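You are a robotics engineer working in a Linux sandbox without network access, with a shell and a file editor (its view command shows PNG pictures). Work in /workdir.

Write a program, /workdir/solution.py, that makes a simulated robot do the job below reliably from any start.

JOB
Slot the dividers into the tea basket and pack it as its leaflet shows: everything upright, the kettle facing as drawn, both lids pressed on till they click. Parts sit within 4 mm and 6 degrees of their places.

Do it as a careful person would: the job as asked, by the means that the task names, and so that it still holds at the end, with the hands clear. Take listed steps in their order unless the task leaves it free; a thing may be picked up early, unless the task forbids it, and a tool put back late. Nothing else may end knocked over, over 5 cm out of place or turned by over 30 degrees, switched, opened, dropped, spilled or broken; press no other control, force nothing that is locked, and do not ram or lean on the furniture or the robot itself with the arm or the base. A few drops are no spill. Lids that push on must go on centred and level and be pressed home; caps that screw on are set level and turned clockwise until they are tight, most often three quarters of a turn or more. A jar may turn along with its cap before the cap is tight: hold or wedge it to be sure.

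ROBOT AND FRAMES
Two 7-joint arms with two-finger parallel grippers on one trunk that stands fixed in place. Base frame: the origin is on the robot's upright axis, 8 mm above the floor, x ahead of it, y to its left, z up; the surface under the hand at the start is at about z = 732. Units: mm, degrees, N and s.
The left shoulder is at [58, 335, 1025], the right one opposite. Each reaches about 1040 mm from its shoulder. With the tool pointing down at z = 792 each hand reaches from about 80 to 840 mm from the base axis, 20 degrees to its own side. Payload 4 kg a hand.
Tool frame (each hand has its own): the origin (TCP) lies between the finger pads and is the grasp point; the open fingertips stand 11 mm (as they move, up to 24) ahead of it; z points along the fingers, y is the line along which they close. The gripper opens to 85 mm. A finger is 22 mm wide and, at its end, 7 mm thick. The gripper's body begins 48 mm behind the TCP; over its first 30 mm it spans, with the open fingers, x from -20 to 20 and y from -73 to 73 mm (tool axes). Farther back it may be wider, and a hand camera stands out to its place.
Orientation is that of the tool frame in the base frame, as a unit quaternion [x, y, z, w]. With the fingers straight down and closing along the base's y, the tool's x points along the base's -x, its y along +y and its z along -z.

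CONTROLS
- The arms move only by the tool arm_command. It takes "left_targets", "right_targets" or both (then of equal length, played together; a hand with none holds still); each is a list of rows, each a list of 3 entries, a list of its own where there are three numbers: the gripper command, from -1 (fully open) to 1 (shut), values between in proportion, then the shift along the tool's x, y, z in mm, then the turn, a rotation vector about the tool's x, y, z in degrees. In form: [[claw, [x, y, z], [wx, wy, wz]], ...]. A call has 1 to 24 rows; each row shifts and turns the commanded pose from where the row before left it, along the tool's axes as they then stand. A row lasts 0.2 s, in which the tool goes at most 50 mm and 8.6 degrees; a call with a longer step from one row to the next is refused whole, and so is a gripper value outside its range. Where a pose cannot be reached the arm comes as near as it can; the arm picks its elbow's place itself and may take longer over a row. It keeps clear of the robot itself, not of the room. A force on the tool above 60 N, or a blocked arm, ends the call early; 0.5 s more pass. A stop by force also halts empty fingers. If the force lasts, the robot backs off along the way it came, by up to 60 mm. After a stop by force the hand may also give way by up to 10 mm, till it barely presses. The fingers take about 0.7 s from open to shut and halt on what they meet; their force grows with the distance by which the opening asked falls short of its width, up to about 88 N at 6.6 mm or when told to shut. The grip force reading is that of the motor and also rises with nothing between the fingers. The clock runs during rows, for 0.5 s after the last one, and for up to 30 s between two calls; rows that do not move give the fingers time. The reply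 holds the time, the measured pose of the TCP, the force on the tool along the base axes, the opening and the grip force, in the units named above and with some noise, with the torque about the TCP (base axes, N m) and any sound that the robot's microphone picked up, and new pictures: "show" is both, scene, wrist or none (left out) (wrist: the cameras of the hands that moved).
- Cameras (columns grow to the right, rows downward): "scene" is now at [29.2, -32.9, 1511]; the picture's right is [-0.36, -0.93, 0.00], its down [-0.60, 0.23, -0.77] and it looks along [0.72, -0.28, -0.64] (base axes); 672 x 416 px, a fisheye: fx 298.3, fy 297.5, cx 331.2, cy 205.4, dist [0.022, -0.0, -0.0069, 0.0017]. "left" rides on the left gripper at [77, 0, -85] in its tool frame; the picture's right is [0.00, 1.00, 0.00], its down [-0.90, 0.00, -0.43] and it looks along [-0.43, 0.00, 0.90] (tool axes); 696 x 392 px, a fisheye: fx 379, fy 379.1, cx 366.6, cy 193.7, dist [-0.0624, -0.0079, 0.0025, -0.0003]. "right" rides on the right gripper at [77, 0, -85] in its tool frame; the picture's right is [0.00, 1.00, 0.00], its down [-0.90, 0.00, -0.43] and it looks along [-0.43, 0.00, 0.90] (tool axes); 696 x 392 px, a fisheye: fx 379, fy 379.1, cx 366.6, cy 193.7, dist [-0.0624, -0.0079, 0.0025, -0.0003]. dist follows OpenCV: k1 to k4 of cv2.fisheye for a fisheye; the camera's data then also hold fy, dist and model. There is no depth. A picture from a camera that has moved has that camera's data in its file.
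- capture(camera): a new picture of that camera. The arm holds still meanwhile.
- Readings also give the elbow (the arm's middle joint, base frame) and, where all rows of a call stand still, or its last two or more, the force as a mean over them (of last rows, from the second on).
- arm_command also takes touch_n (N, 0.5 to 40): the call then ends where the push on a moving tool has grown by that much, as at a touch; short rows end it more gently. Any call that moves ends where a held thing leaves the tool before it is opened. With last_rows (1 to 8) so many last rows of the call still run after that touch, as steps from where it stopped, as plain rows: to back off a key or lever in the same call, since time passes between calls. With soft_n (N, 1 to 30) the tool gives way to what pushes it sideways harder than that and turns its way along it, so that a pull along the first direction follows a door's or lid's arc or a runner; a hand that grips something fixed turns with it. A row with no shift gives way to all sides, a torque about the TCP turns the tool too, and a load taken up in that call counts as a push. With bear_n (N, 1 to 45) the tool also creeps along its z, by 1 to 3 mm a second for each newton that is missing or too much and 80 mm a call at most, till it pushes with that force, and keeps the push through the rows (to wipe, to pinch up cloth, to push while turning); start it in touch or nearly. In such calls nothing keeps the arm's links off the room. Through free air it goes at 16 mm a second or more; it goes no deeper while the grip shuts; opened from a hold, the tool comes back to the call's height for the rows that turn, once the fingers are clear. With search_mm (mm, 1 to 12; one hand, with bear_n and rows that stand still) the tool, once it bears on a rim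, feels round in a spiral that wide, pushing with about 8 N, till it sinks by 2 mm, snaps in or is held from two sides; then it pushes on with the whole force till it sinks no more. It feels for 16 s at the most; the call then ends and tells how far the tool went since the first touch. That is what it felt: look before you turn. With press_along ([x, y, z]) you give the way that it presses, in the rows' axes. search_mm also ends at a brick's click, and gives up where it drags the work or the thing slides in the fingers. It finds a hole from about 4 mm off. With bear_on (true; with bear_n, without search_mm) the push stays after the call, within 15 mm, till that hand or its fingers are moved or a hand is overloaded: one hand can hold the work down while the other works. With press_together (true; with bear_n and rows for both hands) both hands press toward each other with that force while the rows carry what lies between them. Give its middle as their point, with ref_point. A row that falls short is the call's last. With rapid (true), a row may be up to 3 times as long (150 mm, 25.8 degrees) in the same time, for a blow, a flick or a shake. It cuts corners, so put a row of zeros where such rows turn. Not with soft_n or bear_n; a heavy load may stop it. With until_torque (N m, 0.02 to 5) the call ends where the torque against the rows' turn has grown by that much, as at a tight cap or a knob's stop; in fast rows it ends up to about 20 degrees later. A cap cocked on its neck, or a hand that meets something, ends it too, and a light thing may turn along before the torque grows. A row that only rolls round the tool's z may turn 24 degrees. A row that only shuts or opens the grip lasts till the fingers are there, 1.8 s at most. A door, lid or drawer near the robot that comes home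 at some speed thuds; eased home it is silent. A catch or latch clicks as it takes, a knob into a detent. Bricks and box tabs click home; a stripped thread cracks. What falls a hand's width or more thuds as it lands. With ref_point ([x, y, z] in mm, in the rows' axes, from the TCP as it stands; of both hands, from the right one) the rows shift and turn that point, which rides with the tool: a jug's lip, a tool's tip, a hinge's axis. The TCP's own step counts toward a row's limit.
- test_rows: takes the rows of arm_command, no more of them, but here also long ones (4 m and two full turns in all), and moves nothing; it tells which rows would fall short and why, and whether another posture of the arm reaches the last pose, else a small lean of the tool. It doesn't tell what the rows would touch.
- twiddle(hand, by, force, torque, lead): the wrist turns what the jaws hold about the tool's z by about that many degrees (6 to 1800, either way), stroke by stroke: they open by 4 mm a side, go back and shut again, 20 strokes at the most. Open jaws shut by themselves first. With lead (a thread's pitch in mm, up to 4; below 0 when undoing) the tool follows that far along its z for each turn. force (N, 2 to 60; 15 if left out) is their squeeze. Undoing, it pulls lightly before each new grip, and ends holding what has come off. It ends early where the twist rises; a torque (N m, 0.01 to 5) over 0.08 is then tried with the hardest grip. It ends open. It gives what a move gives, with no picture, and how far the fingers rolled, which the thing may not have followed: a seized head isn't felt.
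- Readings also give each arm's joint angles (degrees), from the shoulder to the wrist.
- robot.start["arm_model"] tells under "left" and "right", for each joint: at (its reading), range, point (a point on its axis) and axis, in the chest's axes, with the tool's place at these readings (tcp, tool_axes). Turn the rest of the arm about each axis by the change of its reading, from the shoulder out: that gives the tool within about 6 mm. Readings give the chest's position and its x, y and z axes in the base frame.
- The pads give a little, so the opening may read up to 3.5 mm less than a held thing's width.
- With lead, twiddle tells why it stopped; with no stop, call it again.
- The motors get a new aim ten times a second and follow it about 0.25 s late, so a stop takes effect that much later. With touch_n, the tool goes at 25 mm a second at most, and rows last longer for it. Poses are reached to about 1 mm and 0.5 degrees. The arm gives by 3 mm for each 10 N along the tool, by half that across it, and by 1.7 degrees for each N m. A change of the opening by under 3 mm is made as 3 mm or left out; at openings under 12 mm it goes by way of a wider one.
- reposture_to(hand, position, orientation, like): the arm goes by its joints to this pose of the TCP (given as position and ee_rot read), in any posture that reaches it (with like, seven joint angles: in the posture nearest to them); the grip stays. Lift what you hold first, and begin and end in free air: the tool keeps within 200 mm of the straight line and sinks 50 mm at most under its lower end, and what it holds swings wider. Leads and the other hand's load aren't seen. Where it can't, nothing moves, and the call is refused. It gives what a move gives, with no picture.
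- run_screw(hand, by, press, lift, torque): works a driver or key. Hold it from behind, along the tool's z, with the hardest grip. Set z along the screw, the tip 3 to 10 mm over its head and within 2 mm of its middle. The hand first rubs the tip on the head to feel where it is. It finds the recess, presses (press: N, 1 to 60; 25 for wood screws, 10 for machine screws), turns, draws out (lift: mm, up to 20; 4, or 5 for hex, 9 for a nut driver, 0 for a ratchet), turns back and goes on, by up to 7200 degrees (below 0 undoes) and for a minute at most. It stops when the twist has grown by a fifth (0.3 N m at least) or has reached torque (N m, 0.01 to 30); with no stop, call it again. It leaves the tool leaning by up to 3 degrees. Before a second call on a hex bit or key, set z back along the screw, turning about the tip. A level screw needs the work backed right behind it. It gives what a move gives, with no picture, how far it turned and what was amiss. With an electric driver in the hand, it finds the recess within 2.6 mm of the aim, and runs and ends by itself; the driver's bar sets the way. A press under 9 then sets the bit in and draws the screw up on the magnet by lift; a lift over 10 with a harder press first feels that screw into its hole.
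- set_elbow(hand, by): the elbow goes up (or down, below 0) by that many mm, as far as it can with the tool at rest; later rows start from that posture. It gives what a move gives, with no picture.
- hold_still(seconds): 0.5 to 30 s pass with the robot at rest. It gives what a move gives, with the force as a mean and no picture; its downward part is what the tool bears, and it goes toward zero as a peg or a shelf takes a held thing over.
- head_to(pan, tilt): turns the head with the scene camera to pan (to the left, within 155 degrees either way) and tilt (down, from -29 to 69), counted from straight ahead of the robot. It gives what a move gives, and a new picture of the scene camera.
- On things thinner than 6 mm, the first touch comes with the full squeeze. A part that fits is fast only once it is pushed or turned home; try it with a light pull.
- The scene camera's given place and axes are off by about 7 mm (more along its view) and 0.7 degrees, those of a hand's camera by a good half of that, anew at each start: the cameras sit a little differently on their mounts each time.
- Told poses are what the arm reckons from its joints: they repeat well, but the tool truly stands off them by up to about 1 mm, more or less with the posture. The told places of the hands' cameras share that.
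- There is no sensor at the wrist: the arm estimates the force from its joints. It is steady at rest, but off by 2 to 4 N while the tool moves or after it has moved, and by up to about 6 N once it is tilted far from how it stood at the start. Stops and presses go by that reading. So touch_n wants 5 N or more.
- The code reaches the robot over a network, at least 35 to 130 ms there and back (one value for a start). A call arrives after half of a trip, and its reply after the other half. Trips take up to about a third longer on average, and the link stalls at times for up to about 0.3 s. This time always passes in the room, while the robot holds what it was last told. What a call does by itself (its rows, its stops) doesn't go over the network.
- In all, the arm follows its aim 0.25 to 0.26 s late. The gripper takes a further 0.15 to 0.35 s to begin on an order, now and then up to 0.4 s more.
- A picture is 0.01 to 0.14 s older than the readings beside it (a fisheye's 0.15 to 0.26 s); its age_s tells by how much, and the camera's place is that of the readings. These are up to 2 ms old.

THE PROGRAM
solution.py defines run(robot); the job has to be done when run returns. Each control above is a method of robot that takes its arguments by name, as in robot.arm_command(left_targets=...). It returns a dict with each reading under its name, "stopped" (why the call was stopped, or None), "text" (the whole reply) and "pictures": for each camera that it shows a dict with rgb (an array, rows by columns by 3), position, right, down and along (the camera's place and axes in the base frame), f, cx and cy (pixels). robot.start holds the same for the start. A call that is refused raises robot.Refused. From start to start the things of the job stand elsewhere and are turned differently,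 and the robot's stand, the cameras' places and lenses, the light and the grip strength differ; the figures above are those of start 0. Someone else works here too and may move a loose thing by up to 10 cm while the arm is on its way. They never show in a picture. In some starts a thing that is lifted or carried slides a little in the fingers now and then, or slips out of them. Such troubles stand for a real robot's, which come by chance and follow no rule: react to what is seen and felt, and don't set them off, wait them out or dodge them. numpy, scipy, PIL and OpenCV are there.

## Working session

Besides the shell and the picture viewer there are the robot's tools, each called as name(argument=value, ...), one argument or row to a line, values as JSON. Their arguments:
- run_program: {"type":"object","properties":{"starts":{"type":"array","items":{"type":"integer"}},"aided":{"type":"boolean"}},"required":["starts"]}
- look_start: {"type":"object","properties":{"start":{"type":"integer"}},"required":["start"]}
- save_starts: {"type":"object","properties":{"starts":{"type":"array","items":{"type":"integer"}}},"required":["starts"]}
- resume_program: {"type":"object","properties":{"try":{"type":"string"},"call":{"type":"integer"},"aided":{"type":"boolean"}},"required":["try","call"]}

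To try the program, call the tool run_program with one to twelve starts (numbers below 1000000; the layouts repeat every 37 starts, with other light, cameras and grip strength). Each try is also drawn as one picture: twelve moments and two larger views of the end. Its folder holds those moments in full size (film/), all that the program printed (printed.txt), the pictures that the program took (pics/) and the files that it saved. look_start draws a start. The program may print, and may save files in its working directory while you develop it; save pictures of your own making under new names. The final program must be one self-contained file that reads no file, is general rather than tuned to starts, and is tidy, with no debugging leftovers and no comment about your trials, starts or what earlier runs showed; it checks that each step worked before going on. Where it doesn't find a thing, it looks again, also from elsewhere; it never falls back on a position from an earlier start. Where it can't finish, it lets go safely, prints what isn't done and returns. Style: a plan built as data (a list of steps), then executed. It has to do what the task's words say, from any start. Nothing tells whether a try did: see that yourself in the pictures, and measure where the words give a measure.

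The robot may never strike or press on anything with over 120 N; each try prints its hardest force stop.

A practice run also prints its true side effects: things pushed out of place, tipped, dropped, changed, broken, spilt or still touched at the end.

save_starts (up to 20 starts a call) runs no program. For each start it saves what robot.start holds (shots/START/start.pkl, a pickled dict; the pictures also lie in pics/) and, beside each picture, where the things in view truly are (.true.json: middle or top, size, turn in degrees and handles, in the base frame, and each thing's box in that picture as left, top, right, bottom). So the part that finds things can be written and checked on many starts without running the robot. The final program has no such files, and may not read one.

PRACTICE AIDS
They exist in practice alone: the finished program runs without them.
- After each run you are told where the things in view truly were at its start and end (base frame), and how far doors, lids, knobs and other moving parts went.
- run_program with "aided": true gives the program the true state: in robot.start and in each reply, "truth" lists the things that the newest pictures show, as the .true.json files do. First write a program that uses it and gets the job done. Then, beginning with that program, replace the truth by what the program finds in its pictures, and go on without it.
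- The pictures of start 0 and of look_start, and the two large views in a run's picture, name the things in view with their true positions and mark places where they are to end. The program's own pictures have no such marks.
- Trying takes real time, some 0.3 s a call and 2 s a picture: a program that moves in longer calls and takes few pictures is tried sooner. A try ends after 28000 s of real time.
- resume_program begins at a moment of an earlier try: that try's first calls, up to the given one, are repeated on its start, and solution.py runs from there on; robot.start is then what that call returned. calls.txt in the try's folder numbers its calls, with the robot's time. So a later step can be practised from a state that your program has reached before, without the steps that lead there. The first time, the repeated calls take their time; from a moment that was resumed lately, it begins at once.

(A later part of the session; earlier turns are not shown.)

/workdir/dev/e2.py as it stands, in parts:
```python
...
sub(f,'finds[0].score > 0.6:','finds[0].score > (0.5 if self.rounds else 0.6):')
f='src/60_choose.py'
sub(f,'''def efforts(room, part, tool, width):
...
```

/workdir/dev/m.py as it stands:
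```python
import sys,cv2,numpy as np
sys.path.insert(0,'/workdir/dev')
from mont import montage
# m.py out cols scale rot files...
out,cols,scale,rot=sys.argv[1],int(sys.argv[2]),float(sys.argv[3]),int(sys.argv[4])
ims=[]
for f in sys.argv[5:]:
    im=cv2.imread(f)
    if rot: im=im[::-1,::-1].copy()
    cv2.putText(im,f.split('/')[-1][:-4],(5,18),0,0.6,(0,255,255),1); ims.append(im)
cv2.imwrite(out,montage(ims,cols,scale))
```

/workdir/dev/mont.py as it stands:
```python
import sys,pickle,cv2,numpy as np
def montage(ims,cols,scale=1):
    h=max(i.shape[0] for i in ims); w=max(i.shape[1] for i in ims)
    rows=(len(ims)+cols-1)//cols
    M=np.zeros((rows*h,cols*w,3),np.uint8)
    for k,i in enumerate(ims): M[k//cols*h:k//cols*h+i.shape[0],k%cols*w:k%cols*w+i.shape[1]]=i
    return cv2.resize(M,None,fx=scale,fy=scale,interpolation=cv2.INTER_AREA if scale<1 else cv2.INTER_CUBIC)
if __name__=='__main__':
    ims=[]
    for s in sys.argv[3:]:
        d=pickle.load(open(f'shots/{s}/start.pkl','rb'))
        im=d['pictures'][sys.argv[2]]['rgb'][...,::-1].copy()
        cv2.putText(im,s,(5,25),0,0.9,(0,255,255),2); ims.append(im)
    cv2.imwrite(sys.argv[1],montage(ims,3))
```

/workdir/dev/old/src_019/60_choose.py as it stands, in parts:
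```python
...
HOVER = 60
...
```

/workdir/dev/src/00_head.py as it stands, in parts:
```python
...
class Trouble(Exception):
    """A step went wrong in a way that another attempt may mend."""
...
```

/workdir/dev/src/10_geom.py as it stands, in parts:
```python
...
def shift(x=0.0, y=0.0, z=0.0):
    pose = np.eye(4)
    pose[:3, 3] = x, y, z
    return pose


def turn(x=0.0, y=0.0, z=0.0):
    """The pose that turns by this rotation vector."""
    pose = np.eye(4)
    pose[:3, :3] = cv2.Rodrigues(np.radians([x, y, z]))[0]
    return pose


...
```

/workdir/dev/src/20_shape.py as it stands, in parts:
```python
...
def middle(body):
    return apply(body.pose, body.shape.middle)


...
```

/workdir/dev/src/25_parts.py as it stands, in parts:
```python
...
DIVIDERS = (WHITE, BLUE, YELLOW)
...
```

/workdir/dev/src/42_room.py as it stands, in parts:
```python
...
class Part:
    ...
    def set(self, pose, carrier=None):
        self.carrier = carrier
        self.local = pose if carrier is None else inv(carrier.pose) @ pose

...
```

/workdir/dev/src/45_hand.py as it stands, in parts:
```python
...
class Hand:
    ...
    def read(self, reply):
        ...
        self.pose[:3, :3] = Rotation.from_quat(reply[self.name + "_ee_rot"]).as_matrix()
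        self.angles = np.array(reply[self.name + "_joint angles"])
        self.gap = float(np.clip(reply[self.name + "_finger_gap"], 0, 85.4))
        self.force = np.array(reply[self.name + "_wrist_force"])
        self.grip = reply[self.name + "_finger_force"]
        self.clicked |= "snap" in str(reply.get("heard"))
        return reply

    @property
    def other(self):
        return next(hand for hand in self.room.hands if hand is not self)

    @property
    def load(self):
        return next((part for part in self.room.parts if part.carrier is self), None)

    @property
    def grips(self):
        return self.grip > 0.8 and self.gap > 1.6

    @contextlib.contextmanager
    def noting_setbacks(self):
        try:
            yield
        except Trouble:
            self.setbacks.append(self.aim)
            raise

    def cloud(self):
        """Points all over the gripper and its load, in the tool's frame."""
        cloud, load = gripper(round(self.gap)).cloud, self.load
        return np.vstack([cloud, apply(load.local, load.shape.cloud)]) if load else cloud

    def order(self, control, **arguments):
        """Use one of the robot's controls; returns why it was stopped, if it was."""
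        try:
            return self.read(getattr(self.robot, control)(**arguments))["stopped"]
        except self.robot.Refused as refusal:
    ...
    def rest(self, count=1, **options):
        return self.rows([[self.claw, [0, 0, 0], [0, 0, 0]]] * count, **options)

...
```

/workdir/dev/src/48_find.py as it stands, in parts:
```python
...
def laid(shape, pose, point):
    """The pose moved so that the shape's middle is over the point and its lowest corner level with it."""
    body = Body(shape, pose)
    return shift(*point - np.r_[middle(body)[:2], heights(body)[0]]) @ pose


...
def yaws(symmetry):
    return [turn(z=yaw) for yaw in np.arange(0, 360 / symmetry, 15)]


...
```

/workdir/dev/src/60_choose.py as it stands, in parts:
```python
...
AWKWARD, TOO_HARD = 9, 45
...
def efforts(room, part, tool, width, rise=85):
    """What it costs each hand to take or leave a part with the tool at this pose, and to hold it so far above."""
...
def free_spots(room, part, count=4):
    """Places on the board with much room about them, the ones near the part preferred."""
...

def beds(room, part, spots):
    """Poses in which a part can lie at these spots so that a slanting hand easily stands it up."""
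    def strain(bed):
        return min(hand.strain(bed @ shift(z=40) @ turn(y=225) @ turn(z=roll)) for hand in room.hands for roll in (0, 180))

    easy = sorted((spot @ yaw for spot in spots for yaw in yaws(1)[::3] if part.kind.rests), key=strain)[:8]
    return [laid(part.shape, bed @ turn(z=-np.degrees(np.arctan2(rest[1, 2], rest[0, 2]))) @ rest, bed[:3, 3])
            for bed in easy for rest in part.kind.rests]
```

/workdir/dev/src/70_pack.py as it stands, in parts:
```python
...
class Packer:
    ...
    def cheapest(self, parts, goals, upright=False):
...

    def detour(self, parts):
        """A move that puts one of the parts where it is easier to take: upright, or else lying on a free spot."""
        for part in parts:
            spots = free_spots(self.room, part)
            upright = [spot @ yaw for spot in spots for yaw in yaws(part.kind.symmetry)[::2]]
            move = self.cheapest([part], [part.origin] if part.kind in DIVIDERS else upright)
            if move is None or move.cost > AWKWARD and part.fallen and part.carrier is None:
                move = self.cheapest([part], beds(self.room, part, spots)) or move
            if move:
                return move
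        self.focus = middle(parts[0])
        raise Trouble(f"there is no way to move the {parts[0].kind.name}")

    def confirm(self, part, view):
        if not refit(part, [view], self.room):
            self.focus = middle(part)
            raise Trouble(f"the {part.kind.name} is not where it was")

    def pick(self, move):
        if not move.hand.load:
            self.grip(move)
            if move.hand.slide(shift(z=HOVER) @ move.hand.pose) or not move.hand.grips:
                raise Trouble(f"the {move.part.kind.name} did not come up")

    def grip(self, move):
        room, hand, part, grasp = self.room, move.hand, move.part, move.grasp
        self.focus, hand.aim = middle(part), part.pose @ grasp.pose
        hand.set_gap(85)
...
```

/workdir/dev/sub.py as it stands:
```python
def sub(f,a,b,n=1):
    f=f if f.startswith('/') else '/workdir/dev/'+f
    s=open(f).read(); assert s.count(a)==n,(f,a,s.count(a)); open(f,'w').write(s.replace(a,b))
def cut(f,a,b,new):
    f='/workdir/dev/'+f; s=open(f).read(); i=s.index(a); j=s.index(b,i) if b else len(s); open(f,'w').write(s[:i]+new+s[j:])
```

```bash
cd /workdir; ls runs/027_start109/film | head -30; cat runs/027_start109/printed.txt; cat dev/src/40_arm.py | sed -n 1,100p; cat dev/x_drop.py dev/x_run.py
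```

```text
00_0s.png
01_25s.png
02_65s.png
03_90s.png
04_144s.png
05_201s.png
06_253s.png
07_352s.png
08_435s.png
09_536s.png
10_737s.png
11_776s.png
The basket is packed.
# ---------------------------------------------------------------- kinematics

class Arm:
    """One arm's kinematics, for batches of postures."""

    def __init__(self, model, chest):
        self.zero = np.array(model["at"])
        self.limits = np.array(model["range"])
        self.axes = unit(np.array(model["axis"]) @ chest[:3, :3].T)
        self.points = apply(chest, np.array(model["point"]))
        tool = shift(*model["tcp"])
        tool[:3, :3] = Rotation.from_matrix(np.transpose(model["tool_axes"])).as_matrix()
        self.tool = chest @ tool
        self.cross = np.array([np.cross(np.eye(3), axis) for axis in self.axes])
        tool, points, axes = (a[0] for a in self.forward(np.zeros((1, 7))))
        self.signs = np.sign(axes[np.arange(7), [2, 1, 2, 1, 2, 1, 2]])
        self.upright = tool[:3, :3]
        self.shoulder = points[1]
        self.upper, self.fore, self.hand = np.diff([*points[1::2, 2], tool[2, 3]])

    def forward(self, angles):
        """The tool's pose, and a point and the direction of each joint's axis."""
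        change = np.radians(angles - self.zero)[..., None, None]
        turns = np.eye(3) + np.sin(change) * self.cross + (1 - np.cos(change)) * (self.cross @ self.cross)
        pose = np.tile(np.eye(4), (len(angles), 1, 1))
        points, axes = np.empty((2, len(angles), 7, 3))
        for j, (point, axis) in enumerate(zip(self.points, self.axes)):
            points[:, j] = pose[:, :3, :3] @ point + pose[:, :3, 3]
            axes[:, j] = pose[:, :3, :3] @ axis
            pose[:, :3, :3] = pose[:, :3, :3] @ turns[:, j]
            pose[:, :3, 3] = points[:, j] - pose[:, :3, :3] @ point
        return pose @ self.tool, points, axes

    def approach(self, angles, goal, rounds=2):
        """Postures that reach the goal by the least joint motion, and their misses."""
        for _ in range(rounds):
            tool, points, axes = self.forward(angles)
            error = np.hstack([(goal[:3, 3] - tool[:, :3, 3]) / 500,
                               np.radians(rotation_vector(goal @ inv(tool)))])
            jacobian = np.concatenate([np.cross(axes, tool[:, None, :3, 3] - points) / 500, axes], 2)
            gram = jacobian.transpose(0, 2, 1) @ jacobian + 1e-4 * np.eye(6)
            step = (jacobian @ np.linalg.solve(gram, error[..., None]))[..., 0]
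            angles = angles + np.degrees(np.clip(step, -0.5, 0.5))
        return angles, 500 * np.linalg.norm(error, axis=1)

    def postures(self, goal, swivels=(0, -12, 12, -25, 25, -40, 40, -56, 56, -72, 72, -88, 88)):
        """Postures for a pose, with the elbow swung by these angles from its highest place."""
        reach = goal[:3, 3] - self.hand * goal[:3, 2] - self.shoulder
        length = np.linalg.norm(reach)
        if not abs(self.upper - self.fore) < length < self.upper + self.fore:
            return np.empty((0, 7))
        along = reach / length
        side = unit(np.cross([0, 0, 1], along))
        swivel = np.radians(swivels)[:, None]
        out = np.cos(swivel) * np.cross(along, side) + np.sin(swivel) * side
        ahead = (self.upper ** 2 - self.fore ** 2 + length ** 2) / (2 * length)
        upper = unit(ahead * along + np.sqrt(self.upper ** 2 - ahead ** 2) * out)
        fore = unit(reach - self.upper * upper)
        hinge = np.cross(out, along)
        shoulder = euler(np.stack([np.cross(hinge, upper), hinge, upper], 2))
        backward = np.abs(shoulder[:, 2]) > 100
        shoulder[backward] = (shoulder[backward] * [1, -1, 1] + [0, 180, 0]) % 360 - 180
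        elbow = np.degrees(np.arccos(np.sum(upper * fore, 1)))[:, None]
        wrist = euler(np.stack([np.cross(hinge, fore), hinge, fore], 1) @ goal[:3, :3] @ self.upright.T)
        angles, miss = self.approach(np.hstack([shoulder, elbow, wrist]) * self.signs, goal, 4)
        return angles[miss < 2]

    def track(self, stops):
        """Postures on the straight way through the stops, with the tool at most half a row apart."""
        share = np.linspace(0, 1, 30)[:, None]
        dense = np.vstack([a + share * (b - a) for a, b in zip(stops, stops[1:])])
        tools = self.forward(dense)[0]
        steps = inv(tools[:-1]) @ tools[1:]
        rows = np.maximum(np.linalg.norm(steps[:, :3, 3], axis=1) / 42, np.linalg.norm(rotation_vector(steps), axis=1) / 7.5)
        rows = np.r_[0, np.cumsum(rows + 1e-9)]
        even = np.linspace(0, rows[-1], 2 * int(rows[-1]) + 3)
        return np.column_stack([np.interp(even, rows, joint) for joint in dense.T])

    def skeleton(self, angles):
        """Points along the arm from the elbow to the gripper."""
        tool, points, _ = self.forward(angles)
        elbow, wrist, tip = points[:, 3], points[:, 5], tool[:, :3, 3]
        return np.stack([elbow, (elbow + wrist) / 2, wrist, (2 * wrist + tip) / 3, (wrist + 2 * tip) / 3], 1)

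    def slack(self, angles):
        """Degrees that remain before a joint enters its margin, or the elbow or the wrist comes too near straight."""
        margin = np.array([15, 10, 20, 4, 45, 4, 14])
        room = np.minimum(angles - self.limits[:, 0], self.limits[:, 1] - angles) - margin
        return np.minimum(room.min(-1), angles[..., [3, 5]].min(-1) - 16)


def euler(matrices):
    """Z-Y-Z angles, the middle one positive."""
    m = matrices
    return np.degrees(np.stack([np.arctan2(m[:, 1, 2], m[:, 0, 2]), np.arccos(np.clip(m[:, 2, 2], -1, 1)),
                                np.arctan2(m[:, 2, 1], -m[:, 2, 0])], 1))




_PDROP={'divider':0.8,'other':0.45}; _dropped=set(); _rng=[None]
_pick=Packer.pick
def _pick2(self,move):
    had=move.hand.load; _pick(self,move); hand,part=move.hand,move.part
    if _rng[0] is None: _rng[0]=np.random.default_rng(int(abs(hand.pose[0,3]*1000)))
    rng=_rng[0]; key=len(self.undone(PLAN))
    if had or key in _dropped: return
    _dropped.add(key)
    if rng.random()>_PDROP['divider' if part.kind in DIVIDERS else 'other']: return
    k=int(rng.choice([0,0,1,2,3,4,5])); goal=shift(z=70)@move.goal@inv(part.local)
    if k: hand.play(list(hand.arm.forward(hand.way_to(goal))[0][:k]))
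    hand.slide(shift(*rng.normal(0,5,2))@hand.pose@turn(y=rng.normal(0,5)))
    c=hand.claw; _log('DROP',part.kind.name,k,_ps(part.pose)); _SHORT.append('c%d DROP %s'%(_CALLS[0],part.kind.name[:8])); hand.set_gap(hand.gap+(12 if hand.gap<12 else 5)); hand.claw=c; hand.rest(2)
    raise Trouble('dropped')
Packer.pick=_pick2


import pickle as _pk, time as _tm, traceback as _tb
_MOT=[]; _LOG=[]; _EV=[]; _CALLS=[0]; _T0=_tm.time(); _TRUTH=[None]; _PICS=[0]; _P=[None]; _SHORT=[]
def _ps(p): return '(%.1f %.1f %.1f y%.1f t%.1f)'%(*p[:3,3],heading(p),tilt(p))
def _log(*a): print('c%d'%_CALLS[0],*a,file=open('long.txt','a'))
class _Spy:
    def __init__(s,r): s.r=r
    def __getattr__(s,n):
        a=getattr(s.r,n)
        if n not in('capture','head_to','arm_command','hold_still','reposture_to'): return a
        def f(**k):
            r=a(**k); _CALLS[0]+=1
            if n in('arm_command','reposture_to'): _MOT.append((_CALLS[0],n,k,{x:r[x] for x in r if x.split('_')[0] in('left','right')},r.get('stopped'),r.get('time_s')))
            if n in('capture','head_to'): _TRUTH[0]=r.get('truth'); s.pic=r['pictures']
            if r.get('stopped') and 'as much as was asked' not in r['stopped'] or r.get('heard'): _log('   !',r.get('stopped'),r.get('heard'))
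            return r
        return f
def _snap(room): return [(p.kind.name,p.pose,p.carrier in room.hands) for p in room.parts]
_look=Hand.look
def _look2(self):
    l0=self.load.local if self.load else None
    v=_look(self); v.index=len(_LOG); p=self.robot.pic[self.name]
    _LOG.append(dict(hand=self.name,picture=dict(p,rgb=None),png=cv2.imencode('.jpg',p['rgb'][...,::-1],[1,98,cv2.IMWRITE_JPEG_SAMPLING_FACTOR,0x111111])[1],tool=self.pose,gap=self.gap,mount=self.mount.copy(),truth=_TRUTH[0],call=_CALLS[0],angles=self.angles,parts=_snap(self.room)))
    return v
Hand.look=_look2
_refit_load=refit_load
def refit_load(hand,view,room):
    l0=hand.load.pose; m0=middle(hand.load); _refit_load(hand,view,room); l=hand.load.pose
    _log('   load',view.index,'m%.2f'%match(hand.load,[view]),'gap %.1f grip %.0f'%(hand.gap,hand.grip),*(('SLID',np.round((middle(hand.load)-m0)@hand.pose[:3,:3],1),np.round(rotation_vector(l@inv(l0))@hand.pose[:3,:3],1)) if np.abs(l-l0).max()>1e-6 else ()))
_refit=refit
def refit(part,views,room):
    p0=part.pose; ok=_refit(part,views,room)
    _log('   refit',part.kind.name,[v.index for v in views][:4],ok,'m%.2f'%match(part,views,room.screening(part)),'d%.1f/%.1f'%difference(p0,part.pose),_ps(part.local) if part.carrier else '')
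    return ok
def _wrap(c,n,pre=None,post=None):
    g=getattr(c,n)
    def f(self,*a,**k):
        if pre: pre(self,*a,**k)
        try: r=g(self,*a,**k)
        except Trouble as e:
            if not hasattr(e,'seen'): e.seen=1; _log('TROUBLE',n,e); _SHORT.append('c%d %s'%(_CALLS[0],str(e)[:60]))
            raise
        if post: post(self,r,*a,**k)
        return r
    setattr(c,n,f)
_wrap(Packer,'advance',lambda s,st:_log('STEP',st.kind.name,'t%d'%(_tm.time()-_T0)))
_wrap(Packer,'grip',lambda s,m:_log(' pick',m.hand.name,'cost %.1f'%m.cost,_ps(m.part.pose),'tool',_ps(m.part.pose@m.grasp.pose),'->',_ps(m.goal@m.grasp.pose)),lambda s,r,m:_log('   gap %.1f grip %.0f'%(m.hand.gap,m.hand.grip)))
_wrap(Packer,'lower',None,lambda s,r,h,c,p,sh:_log('   down',c.kind.name,np.round((h.load.pose-c.pose@p)[:3,3],1),'F',np.round(h.force)))
_wrap(Packer,'touch',None,lambda s,r,p,*a:_log('   touch',p.kind.name,r[0].name,'%.1f'%r[1]))
_wrap(Hand,'press',None,lambda s,r:_log('   pressed',s.clicked,np.round(s.force)))
_wrap(Hand,'slide',None,lambda s,r,g,touch=None:r and _log('   slide stop',np.round((s.pose-g)[:3,3],1),np.round(s.force)))
_wrap(Packer,'hand_over',lambda s,p:(_log('HANDOVER'),_SHORT.append('c%d handover'%_CALLS[0])))
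_wrap(Packer,'recover',lambda s:_log('RECOVER'))
_wrap(Surveyor,'get_bearings',None,lambda s,r:_log('BEARINGS',[k.name for k in s.room.missing()],'t%d'%(_tm.time()-_T0)))
_wrap(Surveyor,'search_everywhere',lambda s:(_log('EVERYWHERE',[k.name for k in s.room.missing()]),_SHORT.append('c%d everywhere'%_CALLS[0])))
_wrap(Surveyor,'examine',None,lambda s,r,f:_log('  examine',f.kind.name,'%.2f'%f.score,_ps(f.pose),r,len(_LOG)-1))
_wrap(Room,'add',None,lambda s,r,k,p,c=None:_log('  add',k.name,_ps(p)))
_wrap(Packer,'__init__',lambda s,r:_P.__setitem__(0,s))
_seek=seek
def seek(kind,poses,views,room,**k):
    F=_seek(kind,poses,views,room,**k)
    if F: _log('   seek',kind.name,len(poses),*['%.2f'%f.score for f in F])
    return F
_run=run
def run(robot):
    try: _run(_Spy(robot))
    except Exception: _log(_tb.format_exc()); print(_tb.format_exc()[-400:])
    finally:
        _pk.dump((robot.start['arm_model'],_MOT),open('mot.pkl','wb'))
        _pk.dump(dict(log=_LOG,parts=_snap(_P[0].room),mounts={h.name:h.mount for h in _P[0].hands},truth=robot.start.get('truth')),open('log.pkl','wb'))
        print('calls',_CALLS[0],'t%d'%(_tm.time()-_T0),'; '.join([x for x in _SHORT if 'dropped' not in x][:14]),len(_SHORT))
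```

```bash
cd /workdir/dev; cat sub.py; cat > e1.py <<'E'
from sub import *
sub('42_room','''    @property
    def pose(self):
        return self.local if''','''    @contextlib.contextmanager
    def supposed_at(self, pose):
        carrier, local = self.carrier, self.local
        self.set(pose)
        yield
        self.carrier, self.local = carrier, local

    @property
    def pose(self):
        return self.local if''')
cut('70_pack','    def detour(self, parts):','    def confirm(','''    def detour(self, parts):
        """A move that puts one of the parts where it is easier to take: upright, or else lying on a free spot."""
        for part in parts:
            move = self.standing_up(part)
            if move is None or move.cost > AWKWARD and part.fallen and part.carrier is None:
                move = self.laying_ready(part) or move
            if move:
                return move
        self.focus = middle(parts[0])
        raise Trouble(f"there is no way to move the {parts[0].kind.name}")

    def standing_up(self, part):
        upright = [spot @ yaw for spot in free_spots(self.room, part) for yaw in yaws(part.kind.symmetry)[::2]]
        return self.cheapest([part], [part.origin] if part.kind in DIVIDERS else upright)

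    def laying_ready(self, part):
        """A move that lays a part where it can be stood up, or None."""
        best, least = None, np.inf
        for bed in beds(self.room, part):
            move = self.cheapest([part], [bed]) if least > 1.2 * AWKWARD else None
            with part.supposed_at(bed):
                sequel = move and self.standing_up(part)
            if sequel and move.cost + sequel.cost < least:
                best, least = move, move.cost + sequel.cost
        return best

''')
s=open('src/60_choose.py').read(); i=s.index('def beds(')
open('src/60_choose.py','w').write(s[:i]+'''def beds(room, part):
    """Poses in which a part can lie on a free spot, first those where a slanting hand takes it most easily."""
    def effort(bed):
        tools = [bed @ shift(z=40) @ turn(y=225) @ turn(z=roll) for roll in (0, 180)]
        return min(min(efforts(room, part, tool, 55, HOVER)) for tool in tools)

    easy = sorted((spot @ yaw for spot in free_spots(room, part) for yaw in yaws(1)[::2] if part.kind.rests), key=effort)
    return [laid(part.shape, bed @ turn(z=-np.degrees(np.arctan2(rest[1, 2], rest[0, 2]))) @ rest, bed[:3, 3])
            for bed in easy[:12] for rest in part.kind.rests]


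''')
E
python e1.py; export OMP_NUM_THREADS=1; timeout 500 python sim.py 132 21 | cut -c1-200
```

```text
def sub(f,a,b,n=1):
    f=f if f.startswith('/') else '/workdir/dev/'+f
    s=open(f).read(); assert s.count(a)==n,(f,a,s.count(a)); open(f,'w').write(s.replace(a,b))
def cut(f,a,b,new):
    f='/workdir/dev/'+f; s=open(f).read(); i=s.index(a); j=s.index(b,i) if b else len(s); open(f,'w').write(s[:i]+new+s[j:])
132 t52 rows1599 rep17 cup:r2L cup:r2L cup:r6U 
21 t40 rows1645 rep14 cup:r3L cup:r7U Traceback (most recent call last):
  File "/workdir/dev/e1.py", line 2, in <module>
    sub('42_room','''    @property
    ~~~^^^^^^^^^^^^^^^^^^^^^^^^^^^
        def pose(self):
        ^^^^^^^^^^^^^^^
    ...<8 lines>...
        def pose(self):
        ^^^^^^^^^^^^^^^
            return self.local if''')
            ^^^^^^^^^^^^^^^^^^^^^^^^
  File "/workdir/dev/sub.py", line 3, in sub
    s=open(f).read(); assert s.count(a)==n,(f,a,s.count(a)); open(f,'w').write(s.replace(a,b))
      ~~~~^^^
FileNotFoundError: [Errno 2] No such file or directory: '/workdir/dev/42_room'
```

```bash
cd /workdir/dev; cat > sub.py <<'E'
def _p(f): return f if f.startswith('/') else '/workdir/dev/'+(f if f.endswith('.py') else 'src/%s.py'%f)
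def sub(f,a,b,n=1):
    f=_p(f); s=open(f).read(); assert s.count(a)==n,(f,a,s.count(a)); open(f,'w').write(s.replace(a,b))
def cut(f,a,b,new):
    f=_p(f); s=open(f).read(); i=s.index(a); j=s.index(b,i) if b else len(s); open(f,'w').write(s[:i]+new+s[j:])
E
python e1.py; export OMP_NUM_THREADS=1; timeout 500 python sim.py 132 21 | cut -c1-200; cat src/30_vision.py; cat lk.py pv.py dr.py
```

```text
132 t49 rows1605 rep16 cup:r4L cup:r6U 
21 t52 rows1664 rep14 cup:r4L cup:r6U 
# ---------------------------------------------------------------- pictures

Edges = namedtuple("Edges", "points pixels slopes normals gains weights tints")


class View:
    """A fisheye picture with its camera.

    mount is that camera's error, as far as it is known; screens are bodies that stood before it.
    """

    def __init__(self, picture, mount, screens=()):
        self.told = shift(*picture["position"])
        axes = np.column_stack([picture["right"], picture["down"], picture["along"]])
        self.told[:3, :3] = Rotation.from_matrix(axes).as_matrix()
        self.mount, self.screens = mount, list(screens)
        self.focal = np.array([picture["f"], picture["fy"]])
        self.centre = np.array([picture["cx"], picture["cy"]])
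        self.lens = np.r_[picture["dist"][::-1], 1]
        self.rgb = cv2.GaussianBlur(picture["rgb"].astype(np.float32), (0, 0), 0.8)
        self.slopes = [cv2.Scharr(self.rgb, cv2.CV_32F, dx, 1 - dx) / 32 for dx in (1, 0)]
        self.grain = max(np.median(np.linalg.norm(self.slopes[0], axis=2)), 0.5)
        self.responses, self.known = {}, None

    @property
    def pose(self):
        return self.told @ self.mount

    def project(self, points):
        pose = self.pose
        local = (points - pose[:3, 3]) @ pose[:3, :3]
        radius = np.hypot(local[..., 0], local[..., 1]) + 1e-9
        angle = np.minimum(np.arctan2(radius, local[..., 2]), 1.5)
        scale = angle * np.polyval(self.lens, angle ** 2) / radius
        return self.centre + self.focal * local[..., :2] * scale[..., None]

    def covers(self, pixels, border=3):
        size = np.array(self.rgb.shape[1::-1])
        inside = ((pixels > border) & (pixels < size - 1 - border)).all(-1)
        return inside & (np.linalg.norm((pixels - self.centre) / self.focal, axis=-1) < 0.93)

    def sees(self, points, others):
        """Which points lie in the picture with none of the others in front of them."""
        seen = self.covers(self.project(points))
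        eye = self.pose[:3, 3]
        sights = unit(points - eye)
        for other in others:
            to_middle = middle(other) - eye
            off_line = to_middle @ to_middle - (sights @ to_middle) ** 2
            near = np.flatnonzero(seen & (off_line < (other.shape.radius + 3) ** 2))
            if len(near):
                back = inv(other.pose)
                seen[near] = ~other.shape.hides(apply(back, points[near]), apply(back, eye), 1.5)
        return seen

    def edges_of(self, body, others=(), most=1000):
        """The body's visible edge samples, with normals that point out of it."""
        pose = body.pose
        eye = apply(inv(pose), self.pose[:3, 3])
        shape = body.shape.seen_from(eye)
        index, outline = shape.showing(eye)
        stride = len(index) // most + 1
        index, outline = index[::stride], outline[::stride]
        points = apply(pose, shape.points[index])
        seen = self.sees(points, others)
        index, outline, points = index[seen], outline[seen], points[seen]
        pixels, *moved = self.project(points + 0.1 * np.eye(4, 3, -1)[:, None])
        slopes = (np.stack(moved, 2) - pixels[..., None]) / 0.1
        way = (slopes @ (shape.ways[index] @ pose[:3, :3].T)[..., None])[..., 0]
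        normals = unit(way[:, ::-1] * [1, -1])
        gains = (normals[:, None] @ slopes)[:, 0]
        outward = np.sign(np.sum(gains * ((shape.left[index] + shape.right[index]) @ pose[:3, :3].T), 1))[:, None]
        weights = stride * shape.lengths[index, 0] * np.linalg.norm(way, axis=1) / np.where(outline, 6, 12)
        return Edges(points, pixels, slopes, normals * outward, gains * outward, weights,
                     shape.tints[index] * outline[:, None])

    def contrast(self, dx, dy, nx, ny, tints):
        """The colour's slope along a normal, and how much that looks like the edge of a thing with this tint."""
        change = nx * dx + ny * dy
        across = np.sqrt(dot(change, change)) + 1e-6
        aligned = (across ** 2 / (dot(dx, dx) + dot(dy, dy) + 1e-6)) ** 4
        tinted = np.clip(1 - 5 * dot(change, tints) / across, 0.3, 1)
        return across, np.clip((across - 1.5 * self.grain) / (across + 2.5 * self.grain), 0, 1) * aligned * tinted

    def peaks(self, edges, reach, count=5):
        """Offsets and strengths of the picture's edges across each sample."""
        steps = np.arange(-np.ceil(reach) - 1, np.ceil(reach) + 1.1, 0.75)
        line = edges.pixels[:, None] + steps[:, None] * edges.normals[:, None]
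        across, strength = self.contrast(*(sample(slope, line) for slope in self.slopes),
                                         *edges.normals.T.astype(np.float32)[..., None, None], edges.tints[:, None])
        before, here, after = across[:, :-2], across[:, 1:-1], across[:, 2:]
        strength = strength[:, 1:-1] * ((here > before) & (here >= after) & self.covers(line[:, 1:-1], 2))
        offset = steps[1:-1] + 0.375 * np.clip((after - before) / (2 * here - before - after + 1e-6), -1, 1)
        best = np.argsort(-strength + 1e-3 * np.abs(offset), 1)[:, :count]
        return np.take_along_axis(offset, best, 1), np.take_along_axis(strength, best, 1)

    def response(self, tint):
        """For 16 normals, half-size maps of clean edges nearby that suit the tint."""
        if tint not in self.responses:
            dx, dy = (slope[::2, ::2].copy() for slope in self.slopes)
            maps = [self.contrast(dx, dy, float(np.cos(a)), float(np.sin(a)), np.float32(tint))[1]
                    for a in np.arange(16) * np.pi / 8]
            maps = np.array([cv2.GaussianBlur(cv2.dilate(m, None), (0, 0), 0.7) for m in maps])
            crossing = np.maximum(np.roll(maps, 4, 0), np.roll(maps, -4, 0))
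            self.responses[tint] = (100 * (maps - 0.4 * crossing)).astype(np.int8)
        return self.responses[tint]

    def blot_out(self, bodies):
        """Mark the half-size pixels that these bodies and the screens account for."""
        grid = 2 * np.indices(self.rgb[::2, ::2, 0].shape)[::-1].transpose(1, 2, 0)
        known = np.uint8(~self.covers(grid))
        for body in [*self.screens, *bodies]:
            for cloud in body.shape.clouds.values():
                outline = cv2.convexHull(np.int32(self.project(apply(body.pose, cloud)) / 2 + 0.5))
                cv2.fillConvexPoly(known, outline, 1)
        self.known = cv2.dilate(known, None, iterations=2) > 0


def dot(a, b):
    return np.einsum("...i,...i", a, b)


def sample(image, pixels):
    return cv2.remap(image, pixels.astype(np.float32), None, cv2.INTER_LINEAR)


# ---------------------------------------------------------------- fitting

Clues = namedtuple("Clues", "jacobian offsets strengths weights scales")


def scan(body, views, reach):
    """Shift a body level by up to reach to where edges not yet accounted for match it best: score and pose."""
    steps = np.arange(-reach, reach + 1, 4, dtype=np.float32)
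    shifts = np.stack(np.meshgrid(steps, steps)).reshape(2, -1)
    total, weight = np.zeros(shifts.shape[1]), 20
    for view in views:
        if not view.covers(view.project(middle(body)), -30):
            continue
        edges = view.edges_of(body, most=70)
        pixels = edges.pixels[..., None].astype(np.float32) + edges.slopes[..., :2].astype(np.float32) @ shifts
        rows, columns = view.known.shape
        x, y = (np.clip((pixels[:, i] / 2 + 0.5).astype(np.int32), 0, n - 1) for i, n in enumerate((columns, rows)))
        at = y * columns + x
        way = np.int32(np.round(np.arctan2(*edges.normals.T[::-1]) * 8 / np.pi)) % 16
        found = np.empty(at.shape, np.int8)
        for tint in set(map(tuple, edges.tints)):
            these = (edges.tints == tint).all(1)
            found[these] = view.response(tint).take(at[these] + way[these, None] * rows * columns)
        total += edges.weights @ np.where(view.known.take(at), 0.15, found / 100)
        weight += edges.weights.sum()
    return total.max() / weight, shift(*shifts[:, total.argmax()]) @ body.pose


def gather(body, view, reach, others):
    """Edges near a body's outline, and how the outline moves with the body and with the camera."""
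    edges = view.edges_of(body, others)
    points, gains = edges.points, edges.gains
    if len(points) < 3:
        return None
    scales = np.linalg.norm(gains, axis=1)
    offsets, strengths = view.peaks(edges, max(reach * np.median(scales), 3))
    axes, eye = view.pose[:3, :3], view.pose[:3, 3]
    jacobian = np.hstack([gains, np.radians(np.cross(points - middle(body), gains)),
                          -gains @ axes, -np.radians(np.cross(points - eye, gains)) @ axes])
    return Clues(jacobian, offsets, strengths, edges.weights, scales)


def joined(clues):
    clues = [c for c in clues if c is not None]
    return Clues(*(np.concatenate(column) for column in zip(*clues))) if clues else None


def agreement(clues, changes, blur):
    """For each change of the unknowns: how well each sample meets an edge, and how far off that is."""
    width = np.hypot(blur * clues.scales, 0.8).astype(np.float32)
    misses = clues.offsets.astype(np.float32) - (changes @ clues.jacobian.T).astype(np.float32)[..., None]
    merits = clues.strengths.astype(np.float32) * np.exp(-0.5 * (misses / width[:, None]) ** 2)
    best = merits.argmax(2)[..., None]
    return np.take_along_axis(merits, best, 2)[..., 0], np.take_along_axis(misses, best, 2)[..., 0], width


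def solve(clues, spread, reach, tries, known):
    """The change of the unknowns that lays the outlines on edges.

    spread is each unknown's likely size, and known the change that it has had already.
    """
    changes = np.random.default_rng(0).normal(size=(tries, len(spread))) * spread * 0.7
    changes[0] = 0
    for blur in np.geomspace(reach / 3, min(reach / 3, 0.15), 5):
        for _ in range(2):
            merits, misses, width = agreement(clues, changes, blur)
            pull = (merits * clues.weights / width ** 2)[:, None] * clues.jacobian.T
            gram = pull @ clues.jacobian + np.diag(spread ** -2.0)
            push = pull @ misses[..., None] - ((changes + known) / spread ** 2)[..., None]
            changes = changes + np.linalg.solve(gram, push)[..., 0]
        merit = agreement(clues, changes, blur)[0] @ clues.weights - 0.5 * np.sum(((changes + known) / spread) ** 2, 1)
        changes = changes[np.argsort(-merit)[:max(len(changes) // 2, 1)]]
    return changes[0]


def match(body, views, others=()):
    """The share of the body's visible outline that lies on edges."""
    clues = joined(gather(body, view, 1.5, [*view.screens, *others]) for view in views)
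    if clues is None:
        return 0.0
    return agreement(clues, np.zeros((1, 12)), 0.3)[0][0] @ clues.weights / (clues.weights.sum() + 3)


def exposure(body, views, others):
    """How much of the body's outline the pictures would show."""
    return sum(view.edges_of(body, [*view.screens, *others]).weights.sum() for view in views)


def colours(points, views, others):
    """What the three nearest views show at these points."""
    views = sorted(views, key=lambda view: np.linalg.norm(view.pose[:3, 3] - points[0]))
    seen = [(view, points[view.sees(points, [*view.screens, *others])]) for view in views]
    found = [sample(view.rgb, view.project(at)[None])[0] for view, at in seen if len(at) > len(points) / 4]
    return np.vstack([np.empty((0, 3)), *found[:3]]) + 4


def hue(body, lowest, views, others):
    """Logarithms of the red and the blue over the green of a body, from a height on it upward."""
    points = body.shape.cloud[body.shape.cloud[:, 2] >= lowest]
    rgb = colours(apply(body.pose, 0.8 * points + 0.2 * points.mean(0)), views, others)
    return np.median(np.log(rgb[:, ::2] / rgb[:, 1:2]), 0) if len(rgb) else np.full(2, np.inf)


def fit(body, views, spread, others=(), axes=np.eye(4), reaches=(8, 3, 1.5)):
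    """Fit a body to pictures; returns its match and pose.

    spread holds the likely shifts and turns along and about the axes.
    """
    free = np.flatnonzero(spread)
    basis = np.kron(np.eye(2), axes[:3, :3])[:, free]
    spread, known, tries = np.array(spread, float)[free], np.zeros(len(free)), 24
    for reach in reaches:
        clues = joined(gather(body, view, reach, [*view.screens, *others]) for view in views)
        if clues is None:
            break
        clues = clues._replace(jacobian=clues.jacobian[:, :6] @ basis)
        change = solve(clues, spread, reach, tries if reach > 2 else 1, known)
        known, tries = known + change, max(tries // 4, 1)
        body = Body(body.shape, nudged(body.pose, basis @ change, middle(body)))
    return match(body, views, others), body.pose


def calibrate(mount, body, views, others):
    """Correct a hand camera's mount, which the views share, by a body that they show and by the pads.

    Returns the body's pose.
    """
    spread, known = np.array([12, 12, 8, 1e-3, 1e-3, 2, 4, 4, 4, 0.5, 0.5, 0.5]), np.zeros(12)
    only_camera = np.repeat([0, 1], 6)
    for reach, tries, shown in ((12, 48, ()), (4, 6, ()), (14, 32, views), (6, 8, views), (3, 1, views), (1.5, 1, views)):
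        own = joined(gather(Body(pads(view.gap), view.screens[0].pose), view, reach, ()) for view in views)
        clues = joined([own._replace(jacobian=own.jacobian * only_camera),
                        *(gather(body, view, reach, [*view.screens, *others]) for view in shown)])
        change = solve(clues, spread, reach, tries, known)
        known += change
        body = Body(body.shape, nudged(body.pose, change[:6], middle(body)))
        mount[:] = mount @ shift(*change[6:9]) @ turn(*change[9:])
    return body.pose


"""lk.py run kind idx... : overlay of the believed pose of the nearest part of that kind"""
from dbg import *
setup(globals())
def load(r):
    D=pickle.load(open('/workdir/runs/'+r+'/log.pkl','rb')); return D
def view(D,i):
    e=D['log'][i]; return mkview(e,D['mounts'][e['hand']].copy())
def truth(D,i,kind): return [t for t in D['log'][i]['truth'] or [] if NAMES.get(t['name'])==kind]
def believed(D,i,kind):
    e=D['log'][i]; c=[(n,p,h) for n,p,h in e['parts'] if n==kind]
    return min(c,key=lambda x:np.linalg.norm(x[1][:3,3]-e['tool'][:3,3]))[1]
class FakeRobot:
    Refused=RuntimeError
    def __init__(s,start): s.start=pickle.load(open('/workdir/shots/%d/start.pkl'%(55 if start%37==18 else start%37),'rb'))
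def rebuild(D,i,start,parts=None):
    e=D['log'][i]; room=Room(); H={n:Hand(FakeRobot(start),n,room) for n in('left','right')}; room.parts=[]
    for h in H.values():
        h.pose=e['tool'] if h.name==e['hand'] else h.home; P=h.arm.postures(h.pose)
        h.angles=e['angles'] if 'angles' in e and h.name==e['hand'] else P[np.argmax(np.minimum(h.margin(P) if room.parts else h.arm.slack(P),5))]
        h.at_rest=h.arm.skeleton(h.arm.postures(h.home)[:1])[0]
    h=H[e['hand']]; h.gap=e['gap']
    for n,p,held in parts or e['parts']: room.add(KINDS[n],p,h if held else None)
    return room,h
def explain(h,goal,n=14):
    room=h.room; cloud=h.cloud(); gaps=lambda poses: room.gaps(swept(poses,cloud),[h.load])
    e=gaps([h.pose,goal]); wanted=np.minimum(.7*e,e-4)
    print(h.name,ps(h.pose),h.angles.round(),'margin',h.margin(h.angles[None]),'->',ps(goal),[(round(s,1),p.round()) for s,p in h.postures(goal)][:2])
    hang=max(-(cloud@p[2,:3]).min() for p in(h.pose,goal)); R=list(h.routes(goal,room.skyline(h.pose[:3,3],goal[:3,3])+hang+25))
    for stops in R[::len(R)//n+1]:
        t=h.arm.track(stops); g=gaps(h.arm.forward(t)[0])
        print(' ',len(stops),['%s %.0f<%.0f'%(p.kind.name,x,w) for p,x,w in zip(room.parts,g,wanted) if x<w],h.arm.slack(t).min().round(),room.arm_room(h,t).min().round())
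if __name__=='__main__':
    D=load(sys.argv[1]); kind=sys.argv[2]; ims=[]
    for i in map(int,sys.argv[3:]):
        v=view(D,i); p=believed(D,i,kind); b=Body(KINDS[kind].shape,p); c=middle(b)
        t=min(truth(D,i,kind),key=lambda t:np.linalg.norm(t['centre']-c),default=None)
        print(i,ps(p),c.round(1),t and (t['centre'],t['yaw'],t['tilt']))
        ims.append(label(overlay(v,[b],others=v.screens,size=440),str(i)))
    cv2.imwrite('/workdir/v/a.png',montage(ims,3,1))
"""pv.py RUN idx.. : whole pictures with all believed parts overlaid lightly (-n: none); prints truth of KIND=.. if given"""
from lk import *
a=sys.argv[2:]; kinds=[x for x in a if not x.isdigit() and x!='-n']; D=load(sys.argv[1]); ims=[]
for i in map(int,filter(str.isdigit,a)):
    e=D['log'][i]; v=view(D,i); im=cv2.imdecode(e['png'],1)
    for n,p,h in e['parts']:
        if n in kinds and '-n' not in a:
            for x,y in v.edges_of(Body(KINDS[n].shape,p),v.screens).pixels: im[int(y+.5),int(x+.5)]=(0,0,255) if h else (0,255,0)
    print(i,'c%d'%e['call'],e['hand'],ps(e['tool']))
    for k in kinds:
        print('   ',k,[(np.round(t['centre'],1).tolist(),t['yaw'],t['tilt']) for t in truth(D,i,k.replace('shut ',''))],'| own',[(middle(Body(KINDS[n].shape,p)).round(1).tolist(),round(heading(p),1),round(tilt(p),1)) for n,p,h in e['parts'] if n==k])
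    ims.append(label(im,str(i)))
cv2.imwrite('/workdir/v/a.png',montage(ims,2,1))
"""dr.py RUNPREFIX: what happened after each harness drop"""
from lk import *
for d in sorted(glob.glob('/workdir/runs/%s*'%sys.argv[1])):
    D=load(os.path.basename(d)); L=open(d+'/long.txt').read().split('\n')
    for k,l in enumerate(L):
        if ' DROP ' not in l: continue
        c=int(l.split()[0][1:]); name=l.split('DROP ')[1].split('(')[0][:-3]; i=next(i for i,e in enumerate(D['log']) if e['call']>c)
        at=np.array(l.split('(')[1].split()[:3],float); T=[t for j in(i,i+1,i+2) for t in truth(D,j,name)]; t=min(T,key=lambda t:np.linalg.norm((t['centre']-at)[:2]),default=None)
        own=next((x for x in L[k:] if ' add '+name+' (' in x),'')
        print(d[-7:],l.split('(')[0],'z%.0f'%at[2],'v',i,t and (t['centre'],t['yaw'],t['tilt'],t['foot_top_z']),'|',own.replace('  add '+name,''))
```

```bash
cd /workdir/dev; export OMP_NUM_THREADS=1; python dr.py 026 | cut -c1-220; python pv.py 026_start1 35 36 "blue divider" -n; cp ../v/a.png ../v/b1.png; python pv.py 026_start4 48 49 "blue divider" -n; cp ../v/a.png ../v/b2.png; python pv.py 026_start2 137 138 "sugar tub" -n; cp ../v/a.png ../v/b3.png; python m.py ../v/a.png 1 1 0 ../v/b1.png ../v/b2.png ../v/b3.png
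```

```text
_start1 c91 DROP white divider 3  z938 v 16 ([433.0, 326.0, 790.0], 12.0, 0, [768.0, 812.0]) | c121  (434.7 325.7 756.8 y12.2 t0.0)
_start1 c190 DROP blue divider 1  z857 v 35 ([426.0, 376.0, 777.0], 13.0, 27, [756.0, 797.0]) | c323  (424.1 385.1 757.3 y13.4 t27.5)
_start2 c240 DROP yellow divider 0  z820 v 35 ([415.0, 346.0, 781.0], 9.0, 0, [759.0, 803.0]) | c258  (415.5 346.2 759.4 y8.8 t0.0)
_start2 c317 DROP yellow divider 4  z920 v 46 ([429.0, 340.0, 773.0], 3.0, 90, [771.0, 774.0]) | c593  (429.9 318.2 772.5 y-176.7 t89.2)
_start2 c750 DROP cup 3  z862 v 117 ([475.0, -307.0, 780.0], -77.0, 89, [750.0, 811.0]) | c780  (508.7 -299.5 781.6 y-91.0 t90.0)
_start2 c866 DROP sugar tub 5  z836 v 137 ([465.0, -122.0, 809.0], -80.0, 51, [771.0, 847.0]) | 
_start4 c82 DROP white divider 4  z959 v 16 ([451.0, 319.0, 775.0], 17.0, 90, [773.0, 776.0]) | c169  (457.5 297.6 774.9 y-163.4 t89.9)
_start4 c252 DROP blue divider 0  z824 v 48 ([447.0, 360.0, 784.0], 16.0, 58, [771.0, 797.0]) | c335  (442.1 377.7 772.8 y16.5 t57.4)
_start7 c138 DROP blue divider 3  z899 v 22 ([579.0, 344.0, 766.0], -3.0, 90, [750.0, 782.0]) | c167  (580.0 365.9 766.6 y-3.2 t89.9)
_start7 c247 DROP yellow divider 4  z898 v 38 ([544.0, 372.0, 778.0], 0.0, 7, [756.0, 800.0]) | c278  (570.8 363.3 766.7 y-1.1 t89.9)
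_start7 c338 DROP yellow divider 0  z829 v 52 ([587.0, 347.0, 764.0], 2.0, 90, [750.0, 778.0]) | c368  (586.1 369.4 764.6 y2.0 t89.8)
35 c203 left (417.5 394.0 969.0 y-170.1 t176.3)
    blue divider [([426.0, 376.0, 777.0], 13.0, 27)] | own []
36 c207 left (457.7 360.0 969.6 y-90.0 t176.6)
    blue divider [([426.0, 376.0, 777.0], 13.0, 27)] | own []
48 c266 left (442.4 382.0 975.1 y-170.2 t176.4)
    blue divider [([447.0, 360.0, 784.0], 16.0, 58)] | own []
49 c270 left (482.7 349.2 975.0 y-89.8 t176.6)
    blue divider [([447.0, 360.0, 784.0], 16.0, 58)] | own []
137 c878 right (411.3 -122.9 972.0 y170.0 t176.3)
    sugar tub [([465.0, -122.0, 809.0], -80.0, 51)] | own []
138 c881 right (451.5 -89.2 972.7 y90.0 t176.7)
    sugar tub [([465.0, -122.0, 809.0], -80.0, 51)] | own []
```

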